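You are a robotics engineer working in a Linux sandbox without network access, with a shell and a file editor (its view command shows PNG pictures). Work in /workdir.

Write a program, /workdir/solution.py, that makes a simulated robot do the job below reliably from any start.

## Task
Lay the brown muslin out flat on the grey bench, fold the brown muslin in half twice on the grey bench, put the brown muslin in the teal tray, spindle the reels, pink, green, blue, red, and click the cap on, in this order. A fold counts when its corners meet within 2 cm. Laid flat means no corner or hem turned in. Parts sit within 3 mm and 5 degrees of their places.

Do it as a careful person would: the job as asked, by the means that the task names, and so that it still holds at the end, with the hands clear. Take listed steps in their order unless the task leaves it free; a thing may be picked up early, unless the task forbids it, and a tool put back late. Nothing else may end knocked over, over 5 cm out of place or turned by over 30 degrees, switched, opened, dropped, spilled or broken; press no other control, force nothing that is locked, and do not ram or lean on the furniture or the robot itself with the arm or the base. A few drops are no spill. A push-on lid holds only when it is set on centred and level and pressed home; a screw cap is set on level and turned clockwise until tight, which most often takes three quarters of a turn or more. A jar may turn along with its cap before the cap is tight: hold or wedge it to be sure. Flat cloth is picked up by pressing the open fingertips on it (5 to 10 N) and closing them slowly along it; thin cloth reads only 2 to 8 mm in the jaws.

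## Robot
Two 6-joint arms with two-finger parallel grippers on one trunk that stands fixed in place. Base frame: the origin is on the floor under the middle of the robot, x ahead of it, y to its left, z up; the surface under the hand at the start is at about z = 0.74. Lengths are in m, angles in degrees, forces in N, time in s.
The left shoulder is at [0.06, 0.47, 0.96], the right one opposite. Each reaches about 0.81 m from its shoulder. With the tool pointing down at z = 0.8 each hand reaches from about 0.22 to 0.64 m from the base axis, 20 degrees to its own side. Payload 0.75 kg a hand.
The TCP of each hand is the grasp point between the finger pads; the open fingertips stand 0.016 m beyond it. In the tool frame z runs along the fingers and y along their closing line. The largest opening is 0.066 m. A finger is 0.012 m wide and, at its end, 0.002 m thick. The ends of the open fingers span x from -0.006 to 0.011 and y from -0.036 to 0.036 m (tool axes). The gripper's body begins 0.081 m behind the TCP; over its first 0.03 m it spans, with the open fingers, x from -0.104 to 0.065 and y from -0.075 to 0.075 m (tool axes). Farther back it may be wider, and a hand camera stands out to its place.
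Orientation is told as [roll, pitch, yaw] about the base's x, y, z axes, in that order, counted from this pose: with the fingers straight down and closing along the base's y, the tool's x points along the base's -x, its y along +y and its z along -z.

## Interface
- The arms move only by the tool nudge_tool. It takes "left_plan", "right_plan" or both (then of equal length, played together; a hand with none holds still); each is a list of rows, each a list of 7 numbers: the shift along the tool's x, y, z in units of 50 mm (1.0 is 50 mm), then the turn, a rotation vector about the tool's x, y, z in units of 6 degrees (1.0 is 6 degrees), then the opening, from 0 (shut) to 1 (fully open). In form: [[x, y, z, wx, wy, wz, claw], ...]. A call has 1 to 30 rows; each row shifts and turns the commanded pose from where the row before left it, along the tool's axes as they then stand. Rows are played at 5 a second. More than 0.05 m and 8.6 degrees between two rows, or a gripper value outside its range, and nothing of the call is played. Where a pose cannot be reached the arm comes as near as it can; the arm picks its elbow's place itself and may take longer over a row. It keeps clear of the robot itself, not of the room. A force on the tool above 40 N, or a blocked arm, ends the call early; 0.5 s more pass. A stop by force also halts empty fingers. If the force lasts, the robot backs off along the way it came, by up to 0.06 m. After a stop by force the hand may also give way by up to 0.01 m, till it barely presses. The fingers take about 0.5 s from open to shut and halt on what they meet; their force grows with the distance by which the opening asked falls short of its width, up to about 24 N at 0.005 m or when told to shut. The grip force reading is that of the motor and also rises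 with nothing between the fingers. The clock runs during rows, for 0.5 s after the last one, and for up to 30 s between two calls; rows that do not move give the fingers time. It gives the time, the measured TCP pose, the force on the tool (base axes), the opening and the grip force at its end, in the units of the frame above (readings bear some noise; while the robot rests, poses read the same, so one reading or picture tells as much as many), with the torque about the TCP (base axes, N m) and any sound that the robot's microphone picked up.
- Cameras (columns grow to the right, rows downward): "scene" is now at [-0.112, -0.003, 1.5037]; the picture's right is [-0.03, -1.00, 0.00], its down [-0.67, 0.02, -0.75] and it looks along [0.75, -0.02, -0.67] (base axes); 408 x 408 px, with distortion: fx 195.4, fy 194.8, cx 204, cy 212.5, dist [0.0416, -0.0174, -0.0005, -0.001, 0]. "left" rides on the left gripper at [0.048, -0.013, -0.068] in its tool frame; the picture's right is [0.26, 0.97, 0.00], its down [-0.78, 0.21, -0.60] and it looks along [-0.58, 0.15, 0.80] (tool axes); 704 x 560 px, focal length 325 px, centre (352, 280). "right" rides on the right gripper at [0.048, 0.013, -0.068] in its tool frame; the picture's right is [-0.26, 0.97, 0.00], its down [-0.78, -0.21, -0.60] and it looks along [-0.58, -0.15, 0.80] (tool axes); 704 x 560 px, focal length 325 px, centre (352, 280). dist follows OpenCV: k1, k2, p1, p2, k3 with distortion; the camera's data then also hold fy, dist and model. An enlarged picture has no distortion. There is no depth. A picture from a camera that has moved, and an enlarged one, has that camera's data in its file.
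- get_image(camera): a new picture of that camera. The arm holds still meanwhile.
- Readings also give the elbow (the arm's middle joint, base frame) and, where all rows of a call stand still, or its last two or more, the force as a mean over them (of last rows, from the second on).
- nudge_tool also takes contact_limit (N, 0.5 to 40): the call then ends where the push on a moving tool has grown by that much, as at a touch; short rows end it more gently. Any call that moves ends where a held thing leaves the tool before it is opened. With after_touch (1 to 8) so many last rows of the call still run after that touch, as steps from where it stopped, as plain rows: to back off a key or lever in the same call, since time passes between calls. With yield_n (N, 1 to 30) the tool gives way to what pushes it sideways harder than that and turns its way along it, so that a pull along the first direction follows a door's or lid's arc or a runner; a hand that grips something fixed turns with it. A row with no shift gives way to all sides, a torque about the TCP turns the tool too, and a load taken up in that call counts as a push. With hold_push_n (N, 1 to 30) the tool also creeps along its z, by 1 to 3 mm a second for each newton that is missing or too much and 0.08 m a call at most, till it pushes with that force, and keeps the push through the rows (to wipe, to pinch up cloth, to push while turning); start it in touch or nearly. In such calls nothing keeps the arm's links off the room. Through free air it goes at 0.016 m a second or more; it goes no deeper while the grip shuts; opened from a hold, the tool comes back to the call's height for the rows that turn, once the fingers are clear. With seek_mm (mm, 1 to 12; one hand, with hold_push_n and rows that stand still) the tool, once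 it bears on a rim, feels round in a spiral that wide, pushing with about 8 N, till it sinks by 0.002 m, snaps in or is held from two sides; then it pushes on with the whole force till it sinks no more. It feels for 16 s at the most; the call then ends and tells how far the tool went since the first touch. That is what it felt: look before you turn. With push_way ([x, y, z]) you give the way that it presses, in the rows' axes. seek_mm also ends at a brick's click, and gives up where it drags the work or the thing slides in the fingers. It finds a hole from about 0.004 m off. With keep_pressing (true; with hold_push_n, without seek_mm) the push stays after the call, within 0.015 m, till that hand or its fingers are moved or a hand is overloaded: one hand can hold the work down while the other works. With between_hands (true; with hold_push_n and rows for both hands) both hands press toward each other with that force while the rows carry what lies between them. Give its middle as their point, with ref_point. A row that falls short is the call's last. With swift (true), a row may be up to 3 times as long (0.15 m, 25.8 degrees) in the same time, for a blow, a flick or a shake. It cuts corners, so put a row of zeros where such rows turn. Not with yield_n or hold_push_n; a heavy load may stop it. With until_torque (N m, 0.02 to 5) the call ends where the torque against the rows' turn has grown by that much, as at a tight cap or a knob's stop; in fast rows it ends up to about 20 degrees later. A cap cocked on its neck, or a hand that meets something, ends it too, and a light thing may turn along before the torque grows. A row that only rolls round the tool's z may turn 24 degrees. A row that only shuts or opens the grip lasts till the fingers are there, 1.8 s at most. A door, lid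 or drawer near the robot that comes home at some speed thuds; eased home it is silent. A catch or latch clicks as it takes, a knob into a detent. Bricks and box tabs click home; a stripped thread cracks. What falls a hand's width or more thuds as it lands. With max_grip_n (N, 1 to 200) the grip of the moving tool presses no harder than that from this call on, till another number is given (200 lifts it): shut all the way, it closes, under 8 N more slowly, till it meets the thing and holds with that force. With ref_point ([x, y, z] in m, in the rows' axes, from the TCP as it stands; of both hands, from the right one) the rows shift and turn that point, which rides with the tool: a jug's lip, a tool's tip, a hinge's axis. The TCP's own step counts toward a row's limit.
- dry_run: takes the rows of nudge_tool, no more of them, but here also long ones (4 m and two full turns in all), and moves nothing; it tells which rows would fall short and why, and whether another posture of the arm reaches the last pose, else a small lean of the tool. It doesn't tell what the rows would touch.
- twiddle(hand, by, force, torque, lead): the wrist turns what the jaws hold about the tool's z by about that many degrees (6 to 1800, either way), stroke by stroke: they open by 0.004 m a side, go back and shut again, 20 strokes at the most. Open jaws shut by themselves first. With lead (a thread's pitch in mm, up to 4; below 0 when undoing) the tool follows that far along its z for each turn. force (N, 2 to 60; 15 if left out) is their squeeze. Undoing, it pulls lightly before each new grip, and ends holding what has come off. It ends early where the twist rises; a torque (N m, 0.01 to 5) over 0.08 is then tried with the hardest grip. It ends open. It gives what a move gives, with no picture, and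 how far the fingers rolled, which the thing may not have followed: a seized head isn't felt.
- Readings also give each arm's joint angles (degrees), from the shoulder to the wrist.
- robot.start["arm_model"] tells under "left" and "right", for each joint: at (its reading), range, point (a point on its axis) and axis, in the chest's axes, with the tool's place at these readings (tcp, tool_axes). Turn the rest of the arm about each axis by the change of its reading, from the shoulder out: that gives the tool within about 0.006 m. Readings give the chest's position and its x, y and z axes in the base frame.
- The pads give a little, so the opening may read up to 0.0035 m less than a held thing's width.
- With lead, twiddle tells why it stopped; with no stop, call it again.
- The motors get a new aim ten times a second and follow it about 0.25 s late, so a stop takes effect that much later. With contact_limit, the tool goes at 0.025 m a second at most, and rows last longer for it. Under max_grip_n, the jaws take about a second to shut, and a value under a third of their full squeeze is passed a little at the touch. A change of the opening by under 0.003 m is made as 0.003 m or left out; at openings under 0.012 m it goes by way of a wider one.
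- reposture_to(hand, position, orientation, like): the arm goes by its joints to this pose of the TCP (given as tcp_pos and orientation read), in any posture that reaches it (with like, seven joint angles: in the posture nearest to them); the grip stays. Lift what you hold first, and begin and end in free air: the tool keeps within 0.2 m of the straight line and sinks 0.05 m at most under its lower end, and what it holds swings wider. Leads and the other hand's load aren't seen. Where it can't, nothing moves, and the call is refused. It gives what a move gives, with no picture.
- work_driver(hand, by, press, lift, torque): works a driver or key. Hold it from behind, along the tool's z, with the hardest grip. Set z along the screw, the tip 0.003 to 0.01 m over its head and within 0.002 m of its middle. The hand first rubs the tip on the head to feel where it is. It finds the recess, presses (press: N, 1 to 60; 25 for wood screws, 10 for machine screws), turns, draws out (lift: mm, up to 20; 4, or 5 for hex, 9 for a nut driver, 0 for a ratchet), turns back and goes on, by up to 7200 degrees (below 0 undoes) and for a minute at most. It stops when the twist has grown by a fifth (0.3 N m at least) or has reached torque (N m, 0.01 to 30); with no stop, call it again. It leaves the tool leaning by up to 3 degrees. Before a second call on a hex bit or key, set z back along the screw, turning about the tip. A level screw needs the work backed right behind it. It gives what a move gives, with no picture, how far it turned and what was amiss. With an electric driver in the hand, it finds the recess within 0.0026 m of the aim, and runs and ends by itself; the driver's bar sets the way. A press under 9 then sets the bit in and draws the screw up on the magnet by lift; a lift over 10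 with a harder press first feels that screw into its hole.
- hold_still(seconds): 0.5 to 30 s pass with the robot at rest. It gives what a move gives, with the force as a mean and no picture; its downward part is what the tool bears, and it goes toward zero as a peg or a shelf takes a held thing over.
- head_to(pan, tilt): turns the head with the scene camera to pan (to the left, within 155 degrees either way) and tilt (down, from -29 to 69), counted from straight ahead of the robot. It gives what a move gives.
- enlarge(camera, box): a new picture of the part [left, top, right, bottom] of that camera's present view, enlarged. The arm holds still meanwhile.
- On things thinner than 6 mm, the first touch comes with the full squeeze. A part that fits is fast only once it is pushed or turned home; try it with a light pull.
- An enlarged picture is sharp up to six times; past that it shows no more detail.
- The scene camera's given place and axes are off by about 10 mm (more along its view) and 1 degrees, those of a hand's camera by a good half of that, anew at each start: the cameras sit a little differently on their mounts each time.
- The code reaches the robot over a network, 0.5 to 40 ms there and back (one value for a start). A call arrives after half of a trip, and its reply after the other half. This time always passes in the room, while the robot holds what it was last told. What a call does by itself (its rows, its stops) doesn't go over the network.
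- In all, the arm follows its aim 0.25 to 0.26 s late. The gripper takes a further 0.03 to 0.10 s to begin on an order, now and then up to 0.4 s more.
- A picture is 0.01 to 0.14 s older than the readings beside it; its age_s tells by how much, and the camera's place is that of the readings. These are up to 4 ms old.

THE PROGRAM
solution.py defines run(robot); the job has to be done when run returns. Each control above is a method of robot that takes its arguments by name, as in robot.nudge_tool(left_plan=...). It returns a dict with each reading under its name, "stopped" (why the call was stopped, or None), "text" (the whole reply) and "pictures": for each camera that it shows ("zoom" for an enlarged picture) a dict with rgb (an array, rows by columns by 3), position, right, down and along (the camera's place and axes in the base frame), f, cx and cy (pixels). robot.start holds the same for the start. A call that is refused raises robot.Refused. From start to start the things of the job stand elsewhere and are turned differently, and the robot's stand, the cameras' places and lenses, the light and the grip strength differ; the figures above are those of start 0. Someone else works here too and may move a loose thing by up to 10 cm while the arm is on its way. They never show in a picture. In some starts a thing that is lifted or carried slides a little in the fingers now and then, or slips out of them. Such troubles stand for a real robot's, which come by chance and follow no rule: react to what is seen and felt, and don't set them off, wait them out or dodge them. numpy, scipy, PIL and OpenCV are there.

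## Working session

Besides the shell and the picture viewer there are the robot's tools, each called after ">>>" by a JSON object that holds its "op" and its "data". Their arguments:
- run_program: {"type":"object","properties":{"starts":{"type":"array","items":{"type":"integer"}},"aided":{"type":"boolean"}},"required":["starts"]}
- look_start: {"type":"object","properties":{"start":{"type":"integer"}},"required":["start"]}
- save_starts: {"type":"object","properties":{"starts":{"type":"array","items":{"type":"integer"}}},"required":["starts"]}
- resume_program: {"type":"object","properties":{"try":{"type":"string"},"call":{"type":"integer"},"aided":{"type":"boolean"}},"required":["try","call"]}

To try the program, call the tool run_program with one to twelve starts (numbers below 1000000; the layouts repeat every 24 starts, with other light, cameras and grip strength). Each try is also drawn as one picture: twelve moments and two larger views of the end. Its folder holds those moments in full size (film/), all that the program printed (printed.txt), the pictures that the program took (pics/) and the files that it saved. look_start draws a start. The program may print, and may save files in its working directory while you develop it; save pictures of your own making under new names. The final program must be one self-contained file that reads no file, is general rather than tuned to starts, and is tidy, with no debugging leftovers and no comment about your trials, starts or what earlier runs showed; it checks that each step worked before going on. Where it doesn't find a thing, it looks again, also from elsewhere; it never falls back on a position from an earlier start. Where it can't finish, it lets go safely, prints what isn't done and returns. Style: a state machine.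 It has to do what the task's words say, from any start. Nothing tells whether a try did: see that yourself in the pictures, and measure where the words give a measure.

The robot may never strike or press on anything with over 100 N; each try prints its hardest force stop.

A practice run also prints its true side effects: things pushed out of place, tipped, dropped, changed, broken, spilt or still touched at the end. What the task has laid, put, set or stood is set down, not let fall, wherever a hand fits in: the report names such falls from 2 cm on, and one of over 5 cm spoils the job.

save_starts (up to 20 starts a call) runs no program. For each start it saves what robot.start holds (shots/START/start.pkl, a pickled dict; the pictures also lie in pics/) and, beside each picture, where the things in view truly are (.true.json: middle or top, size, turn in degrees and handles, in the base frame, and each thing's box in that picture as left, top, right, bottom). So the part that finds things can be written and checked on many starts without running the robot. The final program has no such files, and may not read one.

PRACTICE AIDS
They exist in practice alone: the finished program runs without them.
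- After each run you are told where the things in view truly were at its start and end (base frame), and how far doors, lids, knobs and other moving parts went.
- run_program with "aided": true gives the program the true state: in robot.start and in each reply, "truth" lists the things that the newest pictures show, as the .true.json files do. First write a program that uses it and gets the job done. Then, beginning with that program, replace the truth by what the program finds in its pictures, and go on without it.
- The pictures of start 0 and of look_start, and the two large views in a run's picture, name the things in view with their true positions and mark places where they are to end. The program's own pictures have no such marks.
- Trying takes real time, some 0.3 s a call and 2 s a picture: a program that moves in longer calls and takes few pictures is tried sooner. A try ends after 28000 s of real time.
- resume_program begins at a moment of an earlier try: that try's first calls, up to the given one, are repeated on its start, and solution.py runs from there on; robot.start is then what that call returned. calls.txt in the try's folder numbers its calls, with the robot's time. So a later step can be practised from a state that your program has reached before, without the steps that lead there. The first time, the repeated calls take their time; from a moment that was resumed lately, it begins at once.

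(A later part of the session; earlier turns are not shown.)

```bash
cd /workdir && cat src/y_job.py src/e_handling.py && cat dev/t27.py dev/run1.py dev/t6.py dev/run0.py
```

```text
# ---------------------------------------------------------------- the job

class Job:
    """The state machine. Each state does one step, checks it, and names the state that follows."""

    # State: how often it may be entered, and the state that follows trouble in it.
    STATES = {"survey": (3, "survey"), "move_tray_aside": (4, "move_tray_aside"), "spread": (24, "spread"),
              "fold_once": (8, "spread"), "fold_twice": (8, "spread"), "stow": (6, "spread"),
              "move_tray_back": (4, "move_tray_back")}

    def __init__(self, robot):
        self.rig = Rig(robot)
        self.state, self.visits = "survey", dict.fromkeys(self.STATES, 0)
        self.muslin = self.tray = self.tray_home = self.tray_aside = None

    def step(self):
        state = self.state
        self.visits[state] += 1
        try:
            self.state = getattr(self, state)()
        except Trouble as trouble:
            log('TROUBLE', state, trouble)  #D
            self.state = self.STATES[state][1]
            self.recover()

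    def recover(self):
        if self.muslin:
            self.muslin.put_down()
        park(self.rig)

    def survey(self):
        rig = self.rig
        rig.call("head_to", pan=0, tilt=48)
        rig.move(PARKED, opening={h: FULL_OPENING for h in HANDS})
        rig.scene = View(rig.call("get_image", camera="scene")["pictures"]["scene"])
        survey = Survey(rig)
        survey.take_pictures()
        agreement = survey.solve()
        log(agreement, survey.board, survey.tray, survey.bench)  #D
        rig.scene = rig.scene.moved(rig.scene.place + rig.scene_error[:3], turn(rig.scene_error[3:]) @ rig.scene.axes)
        self.board, self.holes = survey.board, survey.holes
        rig.board = survey.board  #D
        front, right = survey.bench[0], survey.board[1] + 0.17
        self.spindle = guess_spindle(survey.shots[1]["view"], survey.board)
        posts = [(*self.spindle, 0.008, BOARD_Z + SPINDLE_HEIGHT), (*self.spindle, SPINDLE_FOOT_RADIUS, BOARD_Z + 0.013)]
        posts += [(*hole[:2], REEL_RADIUS[name] + 0.003, BOARD_Z + 0.029) for name, hole in survey.holes.items()]
        self.muslin = Muslin(rig, front, right, posts)
        self.tray_home = np.r_[survey.tray[:2], wrap(survey.tray[2], 90)]
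        self.tray, self.tray_aside = self.tray_home, np.array([front + 0.135, right + 0.67, 0.0])
        return "move_tray_aside"

    def tray_route(self):
        home, aside = self.tray_home, self.tray_aside
        return [home, np.array([aside[0] + 0.005, home[1] + 0.03, home[2] / 2]), np.array([aside[0], home[1] + 0.08, 0.0]), aside]

    def move_tray_aside(self):
        slide_tray(self.rig, self.tray, self.tray_route()[1:])
        park(self.rig)
        self.tray = self.tray_aside
        return "spread"

    def spread(self):
        sheet = self.muslin.see()
        if self.muslin.lies_ready(sheet):
            return "fold_once"
        self.muslin.open_further(sheet)
        return "spread"

    def fold_once(self):
        self.muslin.fold_once(self.muslin.see())
        return "fold_twice"

    def fold_twice(self):
        self.muslin.fold_twice(self.muslin.see())
        return "stow"

    def stow(self):
        self.muslin.lay_in_tray(self.muslin.see(), self.tray)
        save('tray1', self.rig.scene_view(at_height(self.tray[:2], BENCH_Z), 0.18)); log('in tray', f3(tcorners(self.rig)))  #D
        return "move_tray_back"

    def move_tray_back(self):
        slide_tray(self.rig, self.tray, self.tray_route()[-2::-1])
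        park(self.rig)
        save('tray2', self.rig.scene_view(at_height(self.tray_home[:2], BENCH_Z), 0.18)); log('home', f3(tcorners(self.rig)))  #D
        return "done"


# ---------------------------------------------------------------- moves that several steps share

PARKED = {"left": (np.array([0.31, 0.50, 1.04]), pointing(0)), "right": (np.array([0.36, -0.42, 1.02]), pointing(0))}


def reachable_pose(rig, hand, tip, axes):
    """The pose with the fingertips at tip, leaned from these axes as far as the arm needs, its body clear of the bench."""
    leaned = rig.arms[hand].leaned_to_reach(np.asarray(tip, float), axes)
    if leaned is None:
        raise Trouble(f"the {hand} hand cannot reach {np.round(tip, 2)}")
    place, _ = tip_pose(tip, leaned)
    return place + UP * max(0.008 - clearance(hand, (place, leaned), 0.0, ()), 0.0), leaned


def travel(rig, goals, height, **options):
    """Go up to that height, across, and down to the goals."""
    routes = {}
    for hand, (place, axes) in goals.items():
        here, now = rig.pose(hand)
        routes[hand] = [reachable_pose(rig, hand, at_height(p + a @ FINGERTIP, max(height, (p + a @ FINGERTIP)[2])), a)
                        for p, a in ((here, now), (place, axes))] + [(place, axes)]
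    stopped = rig.follow(routes, **options)
    if stopped or any(norm(rig.pose(hand)[0] - place) > 0.025 for hand, (place, _) in goals.items()):
        raise Trouble(f"a hand did not get to its goal ({stopped or 'fell short'})")


def park(rig, hands=HANDS):
    away = [h for h in hands if norm(rig.pose(h)[0] - PARKED[h][0]) > 0.03]
    if away:
        travel(rig, {h: PARKED[h] for h in away}, 0.93, step=0.045)


def pushing_down(rig, hand, force):
    return {"hold_push_n": force, "push_way": [float(x) for x in -rig.pose(hand)[1][2]]}


def slide_tray(rig, tray, goals):
    """Take the tray by its left wall and slide it through the goals (x, y, yaw)."""
    def grip(pose, z):
        outward = perp(toward(pose[2]))
        return tip_pose(at_height(pose[:2] + outward * (TRAY_SIZE / 2 - 0.003), z), pointing(pose[2]))

    low = BENCH_Z + 0.017
    travel(rig, {"left": grip(tray, low + 0.035)}, 0.88, opening={"left": 0.028})
    rig.move({"left": grip(tray, low + 0.03)}, within=0.002)
    stopped = rig.move({"left": grip(tray, low)}, step=0.015)
    rig.set_jaws({"left": 0.0}, rows=2)
    log('  tray gripped', st(rig, 'left'))  #D
    held = not stopped and 0.002 < rig.opening("left") < 0.009
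    if held:
        rig.follow({"left": [grip(goal, low) for goal in goals]}, step=0.018)
        rig.move({"left": grip(goals[-1], low)}, step=0.015)
    rig.set_jaws({"left": 0.022})
    place, axes = rig.pose("left")
    rig.move({"left": (place + 0.06 * UP, axes)})
    if not held:
        raise Trouble("the fingers missed the tray's wall")
exec(open('/workdir/dev/t6.py').read()); exec(open('/workdir/dev/run1.py').read())
EXPERIMENTS=[lambda job:steps(job,'fold_once',2)]
def next_experiment():
    for k in range(1000):
        try: os.close(os.open(f'/workdir/dev/exp/{k}',os.O_CREAT|os.O_EXCL)); return k
        except FileExistsError: pass
def run(robot):
    job=Job.__new__(Job)
    if not restore(job,robot): job.__init__(robot)
    k=next_experiment(); log('experiment',k)
    try: EXPERIMENTS[k%len(EXPERIMENTS)](job)
    except Exception: log(traceback.format_exc())
    checkpoint(job,job.state)
def steps(job,state,n):
    job.state=state
    for _ in range(n):
        job.step(); checkpoint(job,job.state)
        if job.state in('spread','done'): break
def STOP(job,t): return t>260
_restore=restore
def restore(job,robot):
    name=_restore(job,robot)
    if name and not hasattr(job.rig,'lead'): job.rig.lead={h:np.zeros(6) for h in HANDS}
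    if name=='end':
        rig=job.rig; rig.grey={'left':np.array([171,184,181.]),'right':np.array([179,181,174.])}; rig.board=job.board
        rig.grey['scene']=bench_grey(rig.scene)
        job.muslin=Muslin(rig,job.front,job.yr,job.m.posts); job.state='spread'; job.visits=dict.fromkeys(Job.STATES,0)
        job.tray_home=np.r_[job.tray[:2],wrap(job.tray[2],90)]; job.tray=job.tray_aside=np.array([job.front+0.135,job.yr+0.67,0]); del job.m
    return name
def run(robot):
    job=Job.__new__(Job)
    if not restore(job,robot): job.__init__(robot)
    t0=job.rig.reading['time_s']
    while job.state!='done' and not STOP(job,job.rig.reading['time_s']-t0):
        try: job.step()
        except Exception: log(traceback.format_exc()); return
        checkpoint(job,job.state)
```

```bash
cd /workdir && cat src/a_geometry.py src/b_rig.py dev/debug.py
```

```text
"""Lay the muslin flat, fold it twice, put it in the tray, spindle the four reels and click the cap on."""
import copy
import itertools
from collections import namedtuple

import cv2
import numpy as np
from scipy.optimize import least_squares
from scipy.spatial.transform import Rotation

cv2.setNumThreads(1)

# ---------------------------------------------------------------- the robot and the things of the job

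HANDS = ("left", "right")
OTHER = {"left": "right", "right": "left"}
SIDE = {"left": 1.0, "right": -1.0}
UP = np.array([0.0, 0.0, 1.0])
FINGERS_DOWN = np.diag([-1.0, 1.0, -1.0])
FULL_OPENING = 0.066
ELBOW_ROOM = 0.045                              # how far sideways an elbow may swing behind its shoulder
FINGERTIP = np.array([0.0034, 0.0, 0.015])      # middle of the fingers' end, tool frame
FINGERTIP_HALF_WIDTH = 0.005
# Outline edges of the finger on the tool's +y side with the jaws shut: back, tip and inner edge.
FINGER_EDGES = np.array([[[0.00812, 0.00124, 0.0164], [0.01425, 0.01506, -0.0146]],
                         [[0.00800, -0.00005, 0.0153], [-0.00160, -0.00032, 0.0147]],
                         [[-0.00104, -0.00026, 0.0164], [-0.01607, 0.00395, -0.0246]]])

BENCH_Z = 0.74
BOARD_SIZE = np.array([0.30, 0.19])
BOARD_Z = BENCH_Z + 0.009
TRAY_SIZE, TRAY_HEIGHT, TRAY_FLOOR = 0.25, 0.03, 0.005
REEL_RADIUS = {"pink": 0.028, "green": 0.026, "blue": 0.024, "red": 0.022}   # in spindling order
REEL_HEIGHT = 0.022
CAP_RADIUS, CAP_HEIGHT = 0.011, 0.017
SPINDLE_HEIGHT, SPINDLE_FOOT_RADIUS = 0.112, 0.042
CLOTH_SIDE = 0.352


class Trouble(Exception):
    """A step did not work; the state machine decides how to go on."""


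# ---------------------------------------------------------------- geometry

def norm(v):
    return float(np.linalg.norm(v))


def unit(v):
    v = np.asarray(v, float)
    return v / np.maximum(np.linalg.norm(v, axis=-1, keepdims=True), 1e-12)


def perp(v):
    """A plane vector turned a quarter turn anticlockwise."""
    v = np.asarray(v, float)
    return np.stack([-v[..., 1], v[..., 0]], -1)


def heading(v):
    return float(np.degrees(np.arctan2(v[1], v[0])))


def toward(degrees):
    return np.array([np.cos(np.radians(degrees)), np.sin(np.radians(degrees))])


def wrap(degrees, period=360.0):
    return (degrees + period / 2) % period - period / 2


def at_height(xy, z):
    xy = np.asarray(xy, float)[..., :2]
    return np.concatenate([xy, np.broadcast_to(z, xy.shape[:-1])[..., None]], -1)


def turn(rotvec):
    return Rotation.from_rotvec(rotvec).as_matrix()


def rotvec_of(matrix):
    return Rotation.from_matrix(matrix).as_rotvec()


def angle_between(a, b):
    return float(np.degrees(np.arccos(np.clip(unit(a) @ unit(b), -1, 1))))


def turn_onto(a, b):
    """The shortest rotation that takes direction a to direction b."""
    return turn(unit(np.cross(a, b)) * np.radians(angle_between(a, b)))


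def pointing(yaw, lean=0.0, lean_to=None):
    """Fingers down and turned by yaw, then leaned so that they point toward the heading lean_to."""
    axis = at_height(-perp(toward(yaw if lean_to is None else lean_to)), 0.0)
    return turn(axis * np.radians(lean)) @ turn(UP * np.radians(yaw)) @ FINGERS_DOWN


def rectangle(centre, size, yaw):
    """The four corners, anticlockwise."""
    u = toward(yaw)
    half = np.array([[1, 1], [-1, 1], [-1, -1], [1, -1]]) * np.asarray(size) / 2
    return np.asarray(centre)[:2] + half @ np.array([u, perp(u)])


class View:
    """A pinhole picture with the camera's place in the base frame."""

    def __init__(self, picture):
        self.rgb = picture["rgb"]
        self.place = np.array(picture["position"], float)
        u, _, vt = np.linalg.svd(np.array([picture["right"], picture["down"], picture["along"]], float).T)
        self.axes = u @ vt
        self.focal = np.array([picture["f"], picture.get("fy", picture["f"])], float)
        self.centre = np.array([picture["cx"], picture["cy"]], float) - 0.5
        self.size = np.array(self.rgb.shape[1::-1])
        self.grey = None        # the colour of the bench to this camera

    def moved(self, place, axes):
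        view = copy.copy(self)
        view.place, view.axes = place, axes
        return view

    def depth(self, points):
        return (np.asarray(points) - self.place) @ self.axes[:, 2]

    def project(self, points):
        local = (np.asarray(points, float) - self.place) @ self.axes
        return local[..., :2] / np.maximum(local[..., 2:], 1e-3) * self.focal + self.centre

    def sees(self, points, margin=2):
        uv = self.project(points)
        return (self.depth(points) > 0.02) & np.all((uv >= margin) & (uv <= self.size - 1 - margin), -1)

    def ray(self, uv):
        return unit(at_height((np.asarray(uv, float) - self.centre) / self.focal, 1.0) @ self.axes.T)

    def on_plane(self, uv, point, normal):
        ray = self.ray(uv)
        return self.place + ray * ((np.asarray(point) - self.place) @ normal / (ray @ normal))[..., None]

    def on_level(self, uv, z):
        return self.on_plane(uv, UP * z, UP)


def triangulate(views, pixels):
    """The point nearest to the rays through the pixels, and its largest distance from them."""
    across = [np.eye(3) - np.outer(v.ray(uv), v.ray(uv)) for v, uv in zip(views, pixels)]
    point = np.linalg.solve(sum(across), sum(a @ v.place for a, v in zip(across, views)))
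    return point, max(norm(a @ (point - v.place)) for a, v in zip(across, views))


class Arm:
    """Reach of one arm, and the difference between its read and its true pose.

    errors holds six joint offsets, the shift and tilt of the arm's base, and the shift and turn
    of the hand camera on its mount."""

    ERROR_SPREAD = np.r_[np.radians([1.2, 0.5, 0.5, 4.0, 2.0, 2.5]), [0.005] * 3, np.radians([0.3] * 2),
                         [0.007] * 3, np.radians([0.6] * 3)]
    JOINT_STIFFNESS = np.array([43.0, 200.0, 170.0, 10.0, 37.0, 10.0])      # N m per radian

    def __init__(self, hand, start):
        model = start["arm_model"][hand]
        points = np.array(model["point"]) + start["chest position"]
        self.shoulder = points[1]
        self.upper, self.fore = norm(points[3] - points[1]), norm(points[5] - points[3])
        self.hand = norm(np.array(model["tcp"]) + start["chest position"] - points[5])
        upper_lean = angle_between(points[3] - points[1], UP) * np.sign(
            (points[3] - points[1])[:2] @ (points[5] - points[1])[:2])
        self.upper_limit = upper_lean + model["range"][1][1] - model["at"][1]
        place, axes = read_pose(start, hand)
        camera = View(start["pictures"][hand])
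        self.mount = axes.T @ (camera.place - place), axes.T @ camera.axes
        self.errors = np.zeros(len(self.ERROR_SPREAD))

    def joints(self, place, axes):
        """Points and axes of the six joints for a pose, and how far it stays inside the arm's limits (degrees)."""
        wrist = place - self.hand * axes[:, 2]
        span = wrist - self.shoulder
        out = at_height(unit(span[:2]), 0.0)
        length = np.clip(norm(span), 0.05, self.upper + self.fore - 1e-6)
        bend = np.arccos(np.clip((self.upper ** 2 + length ** 2 - self.fore ** 2) / (2 * self.upper * length), -1, 1))
        lean = np.arctan2(norm(span[:2]), span[2]) - bend
        elbow = self.shoulder + self.upper * (np.sin(lean) * out + np.cos(lean) * UP)
        fore, pitch = unit(wrist - elbow), np.cross(UP, out)
        wrist_axis = unit(np.cross(fore, axes[:, 2]))
        wrist_bend = angle_between(fore, axes[:, 2])
        spare = min(np.degrees(bend) - 9, self.upper_limit - np.degrees(lean) - 2, wrist_bend - 10, 122 - wrist_bend,
                    100 - angle_between(pitch, wrist_axis), 168 - angle_between(wrist_axis, axes[:, 1]),
                    np.degrees(lean) + 20, 200 * (ELBOW_ROOM - abs(elbow[1] - self.shoulder[1]) * (lean < 0)))
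        return (np.array([self.shoulder, self.shoulder, elbow, wrist, wrist, wrist]),
                np.array([UP, pitch, pitch, fore, wrist_axis, axes[:, 2]]), spare)

    def error_motion(self, points, axes, errors):
        """Rotation and shift from read to true, for one or many postures."""
        rotation, shift = turn([errors[9], errors[10], 0.0]), errors[6:9]
        shift = shift + self.shoulder - rotation @ self.shoulder
        for k in range(6):
            joint, point = turn(axes[..., k, :] * errors[k]), points[..., k, :, None]
            shift = shift + (rotation @ (point - joint @ point))[..., 0]
            rotation = rotation @ joint
        return rotation, shift

    def true_pose(self, place, axes):
        rotation, shift = self.error_motion(*self.joints(place, axes)[:2], self.errors)
        return rotation @ place + shift, rotation @ axes

    def pose_to_read(self, place, axes):
        read = place, axes
        for _ in range(3):
            rotation, shift = self.error_motion(*self.joints(*read)[:2], self.errors)
            read = rotation.T @ (place - shift), rotation.T @ axes
        return read

    def camera_mount(self, errors=None):
        errors = self.errors if errors is None else errors
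        return self.mount[0] + errors[11:14], self.mount[1] @ turn(errors[14:17])

    def spare(self, place, axes):
        return self.joints(*self.pose_to_read(place, axes))[2]

    def pressing_pose(self, place, axes, force):
        """Where to send the soft arm so that it stays at this pose and bears on what it touches with that force."""
        points, ways, _ = self.joints(place, axes)
        return self.turned((place, axes), np.cross(ways, place + axes @ FINGERTIP - points) @ force / self.JOINT_STIFFNESS)

    def dead_band(self, place):
        """How far friction lets each joint trail its command; at the shoulder it grows with the load."""
        return np.radians([0.12, 0.25 + 1.1 * norm((place - self.shoulder)[:2]), 0.41, 0.23, 0.25, 0.13])

    def turned(self, pose, turns):
        """The pose after small turns of the joints."""
        points, ways, _ = self.joints(*pose)
        return pose[0] + turns @ np.cross(ways, pose[0] - points), turn(turns @ ways) @ pose[1]

    def turns_between(self, pose, other):
        """The turns of the joints that lead from one pose to another nearby."""
        points, ways, _ = self.joints(*pose)
        return np.linalg.lstsq(np.c_[np.cross(ways, pose[0] - points), ways].T,
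                               np.r_[other[0] - pose[0], rotvec_of(other[1] @ pose[1].T)], rcond=1e-3)[0]

    def heading_to(self, place):
        return heading(np.asarray(place)[:2] - self.shoulder[:2])

    def reaches(self, tip, axes):
        place = tip - axes @ FINGERTIP
        return self.joints(place, axes)[2] > -8 and self.spare(place, axes) > 0

    def leaned_to_reach(self, tip, axes, most=90):
        """These axes, leaned from or toward the shoulder just far enough for the fingertips to reach tip, or None."""
        pivot = at_height(-perp(toward(self.heading_to(tip))), 0.0)
        sense = 1 if norm((tip - self.shoulder)[:2]) > 0.3 else -1
        for lean in sense * np.arange(0, most + 1, 3):
            leaned = turn(pivot * np.radians(lean)) @ axes
            if self.reaches(tip, leaned):
                return leaned
        return None

    def level_grip(self, tip, yaw, least=0.0):
        """The most upright axes of that yaw that put both fingertips level at tip, or None."""
        if abs(wrap(yaw - self.heading_to(tip))) <= 125:
            for lean in np.arange(least, 40, 3):
                if all(self.reaches(tip + UP * rise, pointing(yaw, lean)) for rise in (-0.015, 0.02)):
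                    return pointing(yaw, lean)
        return None


def tip_pose(tip, axes):
    return np.asarray(tip, float) - axes @ FINGERTIP, axes


def lean_of(axes):
    return angle_between(axes[:, 2], -UP)


def yaw_of(axes):
    return heading(-perp(axes[:2, 1]))


def hand_points(hand, opening):
    """Points on the fingers, and on the body and camera of a hand, in its tool frame."""
    back = np.arange(0.0, 0.09, 0.008)
    fingers = [np.c_[x + slope * back, side * (opening / 2 + 0.002 + thick * back), 0.015 - back]
               for x, slope in ((-0.002, -0.37), (0.003, 0.0), (0.008, 0.2)) for side in (1, -1) for thick in (0.0, 0.45)]
    body = np.stack(np.meshgrid(np.linspace(-0.104, 0.065, 12), np.linspace(-0.075, 0.075, 11), [-0.081, -0.11, -0.14]), -1)
    lens = np.array([[0.26 * SIDE[hand], 0.97, 0.0], [-0.78, 0.21 * SIDE[hand], -0.6], [-0.58, 0.15 * SIDE[hand], 0.8]])
    cube = np.stack(np.meshgrid([-0.022, 0, 0.022], [-0.022, 0, 0.022], [0.0, -0.03]), -1).reshape(-1, 3) @ lens
    return np.concatenate(fingers), np.r_[body.reshape(-1, 3), cube + [0.048, -0.013 * SIDE[hand], -0.068]]


def clearance(hand, pose, opening, posts):
    """The least distance from a hand to the posts (x, y, radius, top), and from its body to the bench."""
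    fingers, body = (pose[0] + points @ pose[1].T for points in hand_points(hand, opening))
    points, least = np.r_[fingers, body], body[:, 2].min() - BENCH_Z
    for x, y, radius, top in posts:
        aside, above = np.hypot(points[:, 0] - x, points[:, 1] - y) - radius, points[:, 2] - top
        least = min(least, np.min(np.hypot(np.maximum(aside, 0), np.maximum(above, 0)) + np.minimum(np.maximum(aside, above), 0)))
    return least


def read_pose(reading, hand):
    axes = Rotation.from_euler("xyz", reading[hand + "_orientation"], degrees=True).as_matrix() @ FINGERS_DOWN
    return np.array(reading[hand + "_tcp_pos"], float), axes


# ---------------------------------------------------------------- moving and looking

class Rig:
    """The robot, spoken to in true base-frame poses."""

    def __init__(self, robot):
        self.robot = robot
        self.reading = dict(robot.start)
        self.arms = {h: Arm(h, robot.start) for h in HANDS}
        self.aim = {h: read_pose(self.reading, h) for h in HANDS}
        self.lead = {h: np.zeros(6) for h in HANDS}
        self.jaws = {h: self.opening(h) for h in HANDS}
        self.scene_error = np.zeros(6)
        self.scene = None
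        self.grey = {}

    def call(self, control, **arguments):
        reply = getattr(self.robot, control)(**arguments)
        self.reading.update(reply)
        return reply

    def pose(self, hand):
        return self.arms[hand].true_pose(*read_pose(self.reading, hand))

    def tip(self, hand):
        place, axes = self.pose(hand)
        return place + axes @ FINGERTIP

    def opening(self, hand):
        return self.reading[hand + "_opening"]

    def force(self, hand):
        return np.array(self.reading[hand + "_contact_force"], float)

    def aimed_pose(self, hand):
        return self.arms[hand].true_pose(*self.aim[hand])

    def rows_along(self, hand, path):
        """Rows for a path, with every joint's command leading by its dead band in the way that it turns."""
        arm, rows = self.arms[hand], []
        sent = arm.turned(self.aim[hand], self.lead[hand])
        for place, axes, opening in path:
            last, aim = self.aim[hand], arm.pose_to_read(place, axes)
            room = 1 - max(norm(aim[0] - last[0]) / 0.05, norm(rotvec_of(last[1].T @ aim[1])) / 0.15)
            band = arm.dead_band(place)
            swing = np.clip(8 * arm.turns_between(last, aim), -2.5 * room * band, 2.5 * room * band)
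            self.aim[hand], self.jaws[hand] = aim, opening
            self.lead[hand] = np.clip(self.lead[hand] + swing, -band, band)
            (place, axes), sent = sent, arm.turned(aim, self.lead[hand])
            rows.append([float(x) for x in (*(axes.T @ (sent[0] - place) / 0.05), *(np.degrees(rotvec_of(axes.T @ sent[1])) / 6),
                                            np.clip(opening / FULL_OPENING, 0, 1))])
        return rows

    def anchor(self, hand):
        """Count the next rows from where the hand has got to, so that what it fell short by is made up for."""
        arm, here = self.arms[hand], read_pose(self.reading, hand)
        band = arm.dead_band(here[0])
        self.lead[hand] = np.clip(self.lead[hand] + arm.turns_between(here, self.aim[hand]), -band, band)
        self.aim[hand] = here

    def play(self, paths, pressing=False, **options):
        """Play equally long lists of (place, axes, opening); tells why the motion was stopped, if it was."""
        plans = {hand + "_plan": self.rows_along(hand, path) for hand, path in paths.items()}
        stopped = None
        for first in range(0, len(next(iter(plans.values()))), 30):
            stopped = self.call("nudge_tool", **{key: plan[first:first + 30] for key, plan in plans.items()}, **options)["stopped"]
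            if stopped:
                break
        if stopped or not pressing:
            for hand in paths:
                self.anchor(hand)
        return stopped

    def follow(self, routes, step=0.035, opening=None, **options):
        """Move each hand through its list of (place, axes) waypoints, the hands in step with each other."""
        routes = {h: [self.aimed_pose(h)] + list(route) for h, route in routes.items()}
        legs = [max(max(norm(r[i + 1][0] - r[i][0]) / step, norm(rotvec_of(r[i][1].T @ r[i + 1][1])) / 0.1, 0.05)
                    for r in routes.values()) for i in range(len(next(iter(routes.values()))) - 1)]
        count = int(np.ceil(sum(legs)))
        pace = np.r_[0.5, np.ones(count - 1), 0.5] if count > 1 else np.ones(1)
        progress = np.interp(np.cumsum(pace) / pace.sum() * sum(legs), np.r_[0, np.cumsum(legs)], range(len(legs) + 1))
        paths = {}
        for hand, route in routes.items():
            width = (opening or {}).get(hand, self.jaws[hand])
            paths[hand] = []
            for t in progress:
                i = min(int(t), len(legs) - 1)
                (p0, a0), (p1, a1) = route[i], route[i + 1]
                place, axes = p0 + (t - i) * (p1 - p0), a0 @ turn((t - i) * rotvec_of(a0.T @ a1))
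                paths[hand].append((place, axes, width))
        return self.play(paths, **options)

    def move(self, goals, within=None, **options):
        """Move each hand straight to its (place, axes)."""
        return self.follow({h: [goal] for h, goal in goals.items()}, **options) or self.correct(goals, within)

    def correct(self, goals, within):
        """Make up for what is left of a motion, until the fingertips are within that distance of their goals."""
        for _ in range(4 if within else 0):
            off = {h: [(p, a)] for h, (p, a) in goals.items() if norm(self.tip(h) - p - a @ FINGERTIP) > within}
            stopped = self.follow(off) if off else None
            if stopped or not off:
                return stopped
        return None

    def set_jaws(self, openings, rows=1, **options):
        """Open or shut the jaws in so many rows, while the hands stand still."""
        plans = {hand + "_plan": [[0.0] * 6 + [float(np.clip(w / FULL_OPENING, 0, 1))]
                                  for w in np.linspace(self.jaws[hand], width, rows + 1)[1:]]
                 for hand, width in openings.items()}
        self.jaws.update(openings)
        return self.call("nudge_tool", **plans, **options)["stopped"]

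    def placed(self, camera, picture):
        """The picture as a View from where its camera truly is."""
        view = View(picture)
        view.grey = self.grey.get(camera)
        if camera == "scene":
            return view.moved(view.place + self.scene_error[:3], turn(self.scene_error[3:]) @ view.axes)
        place, axes = self.pose(camera)
        offset, mount = self.arms[camera].camera_mount()
        return view.moved(place + axes @ offset, axes @ mount)

    def look(self, hand):
        return self.placed(hand, self.call("get_image", camera=hand)["pictures"][hand])

    def enlarge(self, camera, whole, points, margin=0.0):
        """An enlarged picture of the part of the whole view that holds the points."""
        uv = whole.project(points).reshape(-1, 2)
        pad = margin * whole.focal[0] / float(np.min(whole.depth(points)))
        half = np.clip(np.max((np.ptp(uv, axis=0) / 2 + pad) / whole.size), 1 / 12, 0.5) * whole.size
        middle = np.clip((uv.min(0) + uv.max(0)) / 2, half, whole.size - half)
        box = [float(x) for x in np.r_[middle - half, middle + half]]
        return self.placed(camera, self.call("enlarge", camera=camera, box=box)["pictures"]["zoom"])

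    def scene_view(self, points, margin=0.0):
        return self.enlarge("scene", self.scene, points, margin)
import time, pickle, traceback, os
_LOG=[None]
def log(*a):
    if _LOG[0] is None: _LOG[0]=open('log.txt','a')
    print(*a,file=_LOG[0],flush=True)
def f3(v,n=3): return np.round(np.asarray(v,float),n).tolist()
TRUTH={}
_call=Rig.call
def _logged(self,control,**k):
    r=_call(self,control,**k); self.ncall=getattr(self,'ncall',0)+1
    for t in r.get('truth') or []: TRUTH[t['name']]=t
    if r.get('stopped'): log('   STOP',self.ncall,r['stopped'][:150])
    return r
Rig.call=_logged
def st(rig,h): return f"[{rig.ncall} t{rig.reading['time_s']}] {h} tip{f3(rig.tip(h),4)} lean{angle_between(rig.pose(h)[1][:,2],-UP):.0f} F{f3(rig.force(h),1)} w{rig.opening(h)}"
import glob as _glob, copy as _copy
def checkpoint(job,name):
    rig=job.rig; robot=rig.robot; rig.robot=None; rig.reading.pop('pictures',None)
    f=open(f'ck_{rig.ncall:04d}_{name}.pkl','wb'); _P(f).dump((dict(job.__dict__),TRUTH)); f.close(); rig.robot=robot
    open('ck.txt','a').write(f"{rig.ncall} {name} {rig.reading['time_s']} {' '.join(map(str,list(rig.reading['left_tcp_pos'])+list(rig.reading['right_tcp_pos'])))}\n")
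    log('== checkpoint',rig.ncall,name,rig.reading['time_s'])
class _P(pickle.Pickler):
    def persistent_id(self,o):
        return o.__name__ if isinstance(o,type) and globals().get(o.__name__) is o and o.__module__==Trouble.__module__ else None
    def reducer_override(self,o):
        t=type(o)
        if t.__module__==Trouble.__module__ and globals().get(t.__name__) is t and not isinstance(o,type):
            import copyreg; return copyreg._reconstructor,(t,object,None),o.__dict__
        return NotImplemented
class _U(pickle.Unpickler):
    def persistent_load(self,n): return globals()[n]
def restore(job,robot):
    JOB[0]=job
    s=robot.start
    if s['time_s']<1: return None
    key=np.r_[s['time_s']*0.01,s['left_tcp_pos'],s['right_tcp_pos']]; c=[]
    for f in _glob.glob('/workdir/runs/*_start'+os.getcwd().split('start')[-1].split('_')[0]+'*/ck.txt'):
        for l in open(f):
            w=l.split(); c.append((round(norm(np.array(w[2:],float)*np.r_[0.01,np.ones(6)]-key),4),-int(f.split('/')[-2][:3]),f[:-6]+f'ck_{int(w[0]):04d}_{w[1]}.pkl',w[1]))
    d,_,f,name=min(c); log('restore',f,d)
    state,T=_U(open(f,'rb')).load(); job.__dict__.update(state); TRUTH.update(T); job.rig.robot=robot
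    if d>0.003:
        rig=job.rig; rig.reading.update({k:v for k,v in s.items() if k!='pictures'})
        for h in HANDS: rig.aim[h]=read_pose(s,h); rig.jaws[h]=rig.opening(h) if rig.opening(h)>0.012 else 0.0
        rig.lead={h:np.zeros(6) for h in HANDS}; rig.ncall=500
    return name
def save(name,view):
    cv2.imwrite(name+'.png',view.rgb[...,::-1]); pickle.dump((view.__dict__,dict(TRUTH)),open(name+'.pkl','wb'))
def gauge(job,p):
    job=getattr(job,'rig',job)
    B=np.array(TRUTH['small project board']['centre']); p=np.asarray(p,float)
    return (p-B)@turn(UP*np.radians(wrap(job.board[2],180))).T+np.r_[job.board[:2],B[2]]
def tcorners(job): return gauge(job,TRUTH['brown muslin']['own_corners'])
_play=Rig.play
def _checked(self,paths,**k):
    for h,p in paths.items():
        sp=[self.arms[h].spare(a,b) for a,b,_ in p]
        if min(sp)<-1: log('   REACH',h,f3(min(sp),1),f3(p[int(np.argmin(sp))][0]))
    return _play(self,paths,**k)
Rig.play=_checked

def snap(rig,sh):
    name=f's{rig.ncall:03d}'; save(name,sh.view)
    m=TRUTH.get('brown muslin')
    log(name,'share',f3(sh.share,2),*[f"({t.corner[0]:.3f},{t.corner[1]:.3f} a{t.angle:.0f} c{t.crooked*1000:.1f} b{t.blunt*1000:.1f})" for t in sh.corners()])
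    if m: log('     true',f3(tcorners(rig)),'open',m['lies_open'],'top',m['top_z'])

def peek(rig,tag,pairs=((0,1),(3,2))):
    rig.call('get_image',camera='scene'); c=tcorners(rig)
    log('  ',tag,*[f3((c[a]-c[b])*1000,0) for a,b in pairs],'low',*[f3(c[b][:2]) for a,b in pairs],'top',TRUTH['brown muslin']['top_z'])

PAIRS={-1:((0,1),(3,2)),1:((0,2),(1,2),(3,2))}; JOB=[None]
```

```bash
cd /workdir && cat src/c_vision.py; cat /tmp/old_lay.txt
```

```text
# ---------------------------------------------------------------- seeing

# Hue range (degrees), saturation range and least brightness, relative to the grey of the bench.
COLOURS = {"pink": (-28, -1, 0.17, 0.45, 0.55), "red": (-4, 14, 0.46, 0.85, 0.3), "green": (72, 125, 0.15, 0.6, 0.3),
           "blue": (204, 232, 0.19, 0.6, 0.3), "teal": (165, 203, 0.13, 0.75, 0.15), "brown": (19, 42, 0.27, 0.85, 0.1),
           "board": (-60, 24, 0.035, 0.17, 0.5)}


def sample(image, uv):
    """Bilinear values of the image at the pixels."""
    uv = np.asarray(uv, np.float32)
    flat = uv.reshape(len(uv), -1, 2)
    values = cv2.remap(image, flat[..., 0], flat[..., 1], cv2.INTER_LINEAR, borderMode=cv2.BORDER_REPLICATE)
    return values.reshape(uv.shape[:-1] + image.shape[2:])


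def bench_grey(view):
    """The colour that the grey bench has in this picture."""
    grid = np.stack(np.meshgrid(np.arange(0.3, 0.9, 0.01), np.arange(-0.6, 0.5, 0.01)), -1).reshape(-1, 2)
    points = at_height(grid, BENCH_Z)
    colours = sample(view.rgb, view.project(points[view.sees(points)])[:, None])[:, 0].astype(float)
    low, high = np.percentile(colours.min(1), [55, 90])
    return np.median(colours[(colours.min(1) >= low) & (colours.min(1) <= high)], 0)


def hsv_of(rgb, grey):
    return cv2.cvtColor(cv2.GaussianBlur(rgb.astype(np.float32), (0, 0), 0.7) / np.float32(grey), cv2.COLOR_RGB2HSV)


def colour_mask(hsv, name):
    low, high, pale, rich, dark = COLOURS[name]
    return (((hsv[..., 0] - low) % 360 <= high - low) & (hsv[..., 1] >= pale) & (hsv[..., 1] <= rich)
            & (hsv[..., 2] >= dark)).astype(np.uint8)


def disc(radius):
    return cv2.getStructuringElement(cv2.MORPH_ELLIPSE, (2 * radius + 1,) * 2)


def opened(mask, radius):
    return cv2.morphologyEx(mask, cv2.MORPH_OPEN, disc(radius))


def closed(mask, radius):
    return cv2.morphologyEx(mask, cv2.MORPH_CLOSE, disc(radius))


def blobs(mask, least=1):
    """The connected parts of a mask as (mask, area, centre), largest first."""
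    count, labels, stats, centres = cv2.connectedComponentsWithStats(mask)
    order = sorted(range(1, count), key=lambda k: -stats[k, cv2.CC_STAT_AREA])[:12]
    return [((labels == k).astype(np.uint8), stats[k, cv2.CC_STAT_AREA], centres[k])
            for k in order if stats[k, cv2.CC_STAT_AREA] >= least]


def outline(mask):
    return max(cv2.findContours(mask, cv2.RETR_EXTERNAL, cv2.CHAIN_APPROX_NONE)[0], key=len)[:, 0]


def filled(mask, contour):
    return cv2.fillPoly(np.zeros_like(mask), [np.round(contour).astype(np.int32)], 1)


def find_edges(view, points, tangents, reach, hidden=None, image=None, falling=None):
    """Look across the projected model edges for the nearest strong step in colour.

    Where falling is set, only a step down toward the tangent's right (seen from above) counts.
    Gives the pixels found, the unit normals there, and which of the points found one."""
    image = np.log(view.rgb.astype(np.float32) + 15) if image is None else image[..., None]
    uv = view.project(points)
    along = unit(view.project(points + 0.001 * tangents) - uv)
    normal = perp(along)
    steps = np.arange(-reach - 1, reach + 1.01, 0.5)
    line = uv[:, None] + steps[None, :, None] * normal[:, None]
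    profile = sum(sample(image, line + k * along[:, None]) for k in range(-2, 3)) / 5
    profile = (profile[:, :-2] + 2 * profile[:, 1:-1] + profile[:, 2:]) / 4
    change = profile[:, 2:] - profile[:, :-2]
    strength = np.linalg.norm(change, axis=-1)
    steps = steps[2:-2]
    peaks = np.zeros_like(strength, bool)
    peaks[:, 1:-1] = (strength[:, 1:-1] >= strength[:, :-2]) & (strength[:, 1:-1] > strength[:, 2:])
    if falling is not None:
        peaks &= (change.sum(-1) < 0) | ~falling[:, None]
    best = np.clip(np.argmax(peaks * np.sqrt(strength) * np.exp(-0.7 * (steps / reach) ** 2), 1), 1, len(steps) - 2)
    before, peak, after = (strength[np.arange(len(uv)), best + k] for k in (-1, 0, 1))
    shift = steps[best] + 0.5 * np.clip((before - after) / np.minimum(2 * (before - 2 * peak + after), -1e-9), -1, 1)
    pixels = uv + shift[:, None] * normal
    found = view.sees(points, 4) & (peak > 0.035) & peaks.any(1)
    if hidden is not None:
        found &= sample(hidden, pixels[:, None] + [[-3], [0], [3]] * normal[:, None]).max(1) == 0
    return pixels, normal, found


def faces(view, points, tangents):
    """Whether the camera stands on the outer side of these edges, which run anticlockwise."""
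    return np.sum((points - view.place)[:, :2] * perp(tangents[:, :2]), 1) > 0


def tealness(view):
    levels = np.log(view.rgb.astype(np.float32) + 15)
    return 2 * (levels[..., 1] + levels[..., 2]) - 4 * levels[..., 0]


def polygon_edges(corners, z, count, inset=0.012):
    """Points along the sides of a level polygon, and the sides' directions there."""
    points, tangents = [], []
    for a, b in zip(corners, np.roll(corners, -1, 0)):
        way = unit(b - a)
        points.append(np.linspace(a + inset * way, b - inset * way, count))
        tangents.append(np.tile(way, (count, 1)))
    return at_height(np.concatenate(points), z), at_height(np.concatenate(tangents), 0.0)


def circle_edges(centre, normal, radius, count):
    angles = np.linspace(0, 2 * np.pi, count, endpoint=False)
    spokes = at_height(np.stack([np.cos(angles), np.sin(angles)], -1), 0.0) @ turn_onto(UP, normal).T
    return centre + radius * spokes, np.cross(normal, spokes)


class Chart:
    """A level grid laid over a part of the bench: columns run along x, rows along y."""

    def __init__(self, low, high, cell):
        self.low, self.cell = np.asarray(low, float), cell
        self.shape = tuple(np.ceil((np.asarray(high) - self.low) / cell).astype(int)[::-1] + 1)

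    def to_bench(self, cells):
        return self.low + np.asarray(cells, float) * self.cell

    def to_cells(self, xy):
        return (np.asarray(xy, float)[..., :2] - self.low) / self.cell

    def points(self, z):
        return at_height(self.to_bench(np.stack(np.meshgrid(*map(np.arange, self.shape[::-1])), -1)), z)

    def draw(self, view, image, z):
        """The image of that view as seen from straight above, true at the height z."""
        points = self.points(z)
        top = sample(image, view.project(points))
        top[~view.sees(points, 0)] = 0
        return top


def best_rectangle(chart, score, size, yaws, allowed=True):
    """Middle and yaw of the rectangle of that size that gathers the most score inside and the least around it."""
    best, half = (-np.inf, None), int(np.ceil((norm(size) / 2 + 0.03) / chart.cell))
    for yaw in yaws:
        inside, around = (cv2.fillPoly(np.zeros((2 * half + 1,) * 2, np.float32), [np.round(
            rectangle((half, half), (size + grow) / chart.cell, yaw)).astype(np.int32)], 1) for grow in (0, 0.03))
        fit = np.where(allowed, cv2.filter2D(np.float32(score), -1, 2 * inside - around, borderType=0), -np.inf)
        if fit.max() > best[0]:
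            best = fit.max(), np.r_[chart.to_bench(np.unravel_index(fit.argmax(), fit.shape)[::-1]), yaw]
    return best[1]


def guess_tray(view):
    """Middle and yaw of the tray, roughly."""
    chart = Chart((0.15, -0.2), (0.9, 0.8), 0.004)
    hsv = chart.draw(view, hsv_of(view.rgb, bench_grey(view)), BENCH_Z + TRAY_HEIGHT)
    teal = colour_mask(hsv, "teal")
    if teal.sum() * chart.cell ** 2 < 0.15 * TRAY_SIZE ** 2:
        raise Trouble("the tray is not in sight")
    grey = (hsv[..., 2] > 0.6) & (hsv[..., 1] < 0.1)
    return best_rectangle(chart, teal - 1.0 * grey, np.full(2, TRAY_SIZE), np.arange(-45, 45, 2.0))


def tray_edges(tray):
    return polygon_edges(rectangle(tray[:2], np.full(2, TRAY_SIZE), tray[2]), BENCH_Z + TRAY_HEIGHT, 10, 0.025)


def find_reel_hole(view, hsv, name, near=None, within=None):
    """The pixel of the hole in the top of the reel of that colour, or None."""
    for mask, area, centre in blobs(closed(opened(colour_mask(hsv, name), 1), 1), 30):
        spot = view.on_level(centre, BOARD_Z + REEL_HEIGHT) if near is None else near
        if view.ray(centre)[2] > -0.1 and near is None:
            continue
        radius = REEL_RADIUS[name] * view.focal[0] / view.depth(spot)
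        if not 0.3 < area / (np.pi * radius ** 2) < 2.6 or (near is None and not on_bench(spot)):
            continue
        if near is not None and norm(view.project(near) - centre) > within * radius / REEL_RADIUS[name]:
            continue
        body = cv2.erode(filled(mask, outline(mask)), disc(1))
        face = np.percentile(hsv[..., 2][mask > 0], 70)
        for hole, size, middle in blobs(body & (hsv[..., 2] < 0.55 * face), 3):
            ring = (cv2.dilate(hole, disc(max(3, int(radius / 5)))) > 0) & (cv2.dilate(hole, disc(2)) == 0)
            if 0.005 < size / (np.pi * radius ** 2) < 0.1 and np.mean(hsv[..., 2][ring] > 0.75 * face) > 0.9:
                rows, columns = np.nonzero(cv2.dilate(hole, disc(2)))
                weight = np.clip(0.85 - hsv[rows, columns, 2] / face, 0, 0.35)
                return np.array([columns @ weight, rows @ weight]) / weight.sum()
    return None


def guess_reels(view):
    """Where the reels lie, roughly, by their colours."""
    hsv, places = hsv_of(view.rgb, bench_grey(view)), {}
    for name, radius in REEL_RADIUS.items():
        for _, area, centre in blobs(closed(opened(colour_mask(hsv, name), 1), 1), 12):
            spot = view.on_level(centre, BOARD_Z + REEL_HEIGHT / 2)
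            if on_bench(spot) and 0.3 < area / (np.pi * (radius * view.focal[0] / view.depth(spot)) ** 2) < 2.6:
                places.setdefault(name, spot)
    return places


def on_bench(point):
    """Whether a point lies on the part of the bench where the things of the job can be."""
    return 0.18 < point[0] < 0.85 and -0.65 < point[1] < 0.65


def guess_spindle(view, board):
    """Where the spindle stands, roughly: its foot is the dark disc on the board."""
    chart = Chart(board[:2] - 0.22, board[:2] + 0.22, 0.002)
    hsv = chart.draw(view, hsv_of(view.rgb, bench_grey(view)), BOARD_Z + 0.008)
    on_board = filled(np.zeros(chart.shape, np.uint8), chart.to_cells(rectangle(board[:2], BOARD_SIZE, board[2])))
    dark = ((hsv[..., 2] < 0.5) & (hsv[..., 1] < 0.25)).astype(np.float32) * on_board
    foot = disc(round(SPINDLE_FOOT_RADIUS / chart.cell)).astype(np.float32)
    fit = cv2.filter2D(dark, -1, foot / foot.sum(), borderType=0)
    if fit.max() < 0.3:
        raise Trouble("the spindle is not in sight")
    return chart.to_bench(np.unravel_index(fit.argmax(), fit.shape)[::-1])


def fit_line(points):
    """A point on the line through the points, and its direction from the first toward the last."""
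    way = np.linalg.svd(points - points.mean(0), full_matrices=False)[2][0]
    return points.mean(0), way * np.sign(way @ (points[-1] - points[0]))


def meeting_point(first, second):
    (a, u), (b, v) = first, second
    return a + u * ((b - a) @ perp(v)) / (u @ perp(v) + 1e-9)


Tip = namedtuple("Tip", "index point inward angle crooked blunt corner")


class Sheet:
    """The outline of the muslin on the bench, as one picture shows it."""

    STEP = 0.002

    def __init__(self, view, chart, near, least):
        self.view, self.chart = view, chart
        hsv = chart.draw(view, hsv_of(view.rgb, view.grey), BENCH_Z + 0.002)
        parts = blobs(closed(opened(colour_mask(hsv, "brown"), 1), 2), least / chart.cell ** 2)
        parts = [part for part in parts if np.median(hsv[..., 1][part[0] > 0]) < 0.64]
        if not parts:
            raise Trouble("the muslin is not in sight")
        mask = min(parts, key=lambda part: norm(chart.to_bench(part[2]) - near[:2]) / np.sqrt(part[1]))[0]
        self.mask = filled(mask, outline(mask))
        self.share = self.mask.sum() * (chart.cell / CLOTH_SIDE) ** 2
        self.middle = chart.to_bench(np.argwhere(self.mask).mean(0)[::-1])
        self.depth = cv2.distanceTransform(np.pad(self.mask, 1), cv2.DIST_L2, 5) * chart.cell
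        edge = chart.to_bench(outline(self.mask)[::-1])
        edge = sum(np.roll(edge, k, 0) for k in (-1, 0, 1)) / 3
        run = np.r_[0, np.cumsum(np.linalg.norm(np.diff(edge, axis=0), axis=1))]
        self.edge = np.stack([np.interp(np.arange(0, run[-1], self.STEP), run, edge[:, k]) for k in (0, 1)], -1)

    def inside(self, points):
        """How far inside the outline the points lie; 0 outside."""
        return sample(self.depth, self.chart.to_cells(points).reshape(len(points), -1, 2) + 1).reshape(points.shape[:-1])

    def arc(self, first, last):
        """The outline between two of its points, anticlockwise."""
        return self.edge[np.arange(first, first + (last - first) % len(self.edge) + 1) % len(self.edge)]

    def tip_at(self, index, span=0.05):
        """The shape of the outline round one of its points; blunt is how far it falls short of a sharp corner."""
        count = round(span / self.STEP)
        sides = self.arc(index + count // 5, index + count), self.arc(index - count, index - count // 5)[::-1]
        lines = [fit_line(side) for side in sides]
        corner = meeting_point(*lines)
        crooked = max(np.abs((side - point) @ perp(way)).max() for side, (point, way) in zip(sides, lines))
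        inward = unit(perp(lines[0][1] - lines[1][1]))
        return Tip(index, self.edge[index], inward, (heading(lines[1][1]) - heading(lines[0][1])) % 360, crooked,
                   np.linalg.norm(self.edge - corner, axis=1).min(), corner)

    def tip_toward(self, degrees):
        return self.tip_at(int(np.argmax(self.edge @ toward(degrees))))

    def tips(self, span=0.04):
        """The places where the outline juts out."""
        count = round(span / self.STEP)
        ahead, behind = (unit(np.roll(self.edge, k, 0) - self.edge) for k in (-count, count))
        angles = np.degrees(np.arctan2(np.sum(perp(ahead) * behind, 1), np.sum(ahead * behind, 1))) % 360
        sharpest = np.min([np.roll(angles, k) for k in range(-count // 2, count // 2 + 1)], 0)
        return [self.tip_at(i, 1.25 * span) for i in np.nonzero((angles < 145) & (angles <= sharpest))[0]]

    def corners(self):
        """The near right, far right, far left and near left corner of a roughly rectangular outline."""
        yaw = wrap(cv2.minAreaRect(np.float32(self.edge))[2], 90)
        return [self.tip_toward(yaw + way) for way in (-135, -45, 45, 135)]

    def pinch_spot(self, target, yaw, opening, margin=0.005):
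        """The spot nearest to the target where both open fingertips stand on the cloth, or None."""
        spots = target + np.stack(np.meshgrid(*[np.arange(-0.08, 0.08, 0.002)] * 2), -1).reshape(-1, 2)
        pads = [a * FINGERTIP_HALF_WIDTH * toward(yaw) + b * (opening / 2 + 0.001) * perp(toward(yaw))
                for a in (1, -1) for b in (1, 0, -1)]
        spots = spots[np.min([self.inside(spots + pad) for pad in pads], 0) >= margin]
        return spots[np.argmin(np.linalg.norm(spots - target, axis=1))] if len(spots) else None

    def straddle_spot(self, tip, yaw, opening, bite):
        """The spot where the open fingertips stand on the bench with a tip between them, or None.

        bite is how far a square corner would stick out beyond the fingers."""
        inward = toward(yaw) * np.sign(toward(yaw) @ tip.inward)
        along, across = np.arange(-0.012, 0.05, 0.001), np.arange(-0.042, 0.042, 0.001)
        cloth = self.inside(tip.point + along[:, None, None] * inward + across[:, None] * perp(inward)) > self.chart.cell / 2
        row = int(np.searchsorted(np.cumsum(cloth.sum(1)) * 1e-6, bite ** 2))
        if not 12 < row < 46:
            return None
        taken, band = across[cloth[row]], across[cloth[row - 6:row + 7].any(0)]
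        spare = (opening - np.ptp(band)) / 2 - 0.003
        if spare < 0:
            return None
        middle = (band[0] + band[-1]) / 2
        return tip.point + along[row] * inward + np.clip(taken.mean(), middle - spare / 2, middle + spare / 2) * perp(inward)


def corner_doubt(tip):
    """Near 0 for a tip that looks like a square corner lying flat."""
    return min(abs(tip.angle - 90) / 25, 2.0) + min(tip.crooked / 0.004, 1.5) + min(tip.blunt / 0.008, 1.5)


def is_square(tip):
    return abs(tip.angle - 90) < 17 and tip.crooked < 0.004 and tip.blunt < 0.008
    def lay_by_hem(self, sheet, tips, grips):
        """Lift the cloth by the ends of a hem and lay it out, so that its good corners come to lie near the robot."""
        rig, hem = self.rig, tips["left"].point - tips["right"].point
        self.hover(grips)
        grips = {h: self.take(h, grips[h]) for h in HANDS}
        held_well = (sheet.share > 0.7 and norm(tips["left"].corner - tips["right"].corner) > CLOTH_SIDE - 0.02
                     and all(is_square(tips[h]) and grips[h].straddles for h in HANDS)
                     and (sheet.middle - tips["right"].point) @ toward(0) > 0.1 and abs(heading(hem) - 90) < 35)
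        inset = np.mean([abs((g.spot - tips["right"].point) @ perp(unit(hem))) for g in grips.values()])
        length = CLOTH_SIDE - 0.007 - np.clip(inset, 0.01, 0.04)
        axes = {h: pointing(np.clip(wrap(yaw_of(g.axes) + 90 - heading(hem)), -70, 70)) for h, g in grips.items()}
        span = grips["left"].spot - grips["right"].spot
        apart, centre = min(norm(span) - 0.02, HEM_SPAN), grips["right"].spot + span / 2
        middle = self.place[1] + CLOTH_SIDE / 2 - 0.02 * (not held_well)
        self.glide({h: (at_height(centre + SIDE[h] * apart / 2 * unit(span) + 0.4 * (sheet.middle - centre), BENCH_Z + 0.15),
                        grips[h].axes) for h in HANDS})
        self.glide({h: (np.array([self.front + 0.17, middle + SIDE[h] * apart / 2, BENCH_Z + 0.37]), axes[h]) for h in HANDS})
        apart = HEM_SPAN if held_well else self.stretch(HEM_SPAN)
        log('  lay', 'fine' if held_well else 'rough', f3(length), f3(apart))  #D
        x = self.place[0] + (CLOTH_SIDE - length - 0.005 if held_well else length)
        ends = {h: np.array([x, middle + SIDE[h] * apart / 2, BENCH_Z]) for h in HANDS}
        if not held_well:
            self.lay(ends, axes, toward(0), length, (x - self.front) / length)
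            return self.release(HANDS)
        room = next((room for room in np.arange(1.15, 1.0, -0.025) if rig.arms["right"].leaned_to_reach(
            ends["right"] + length * np.array([room, 0, LAY_ROUTE[0][1]]), axes["right"], 78) is not None), 1.0)
        for _ in range(3):
            self.lay(ends, axes, toward(180), length, room)
            sheet = self.see()
            if all(is_square(sheet.tip_toward(way)) and sheet.tip_toward(way).corner[0] > x + length - 0.02 for way in (-45, 45)):
                break
        return self.release(HANDS)

    # -- folding
```

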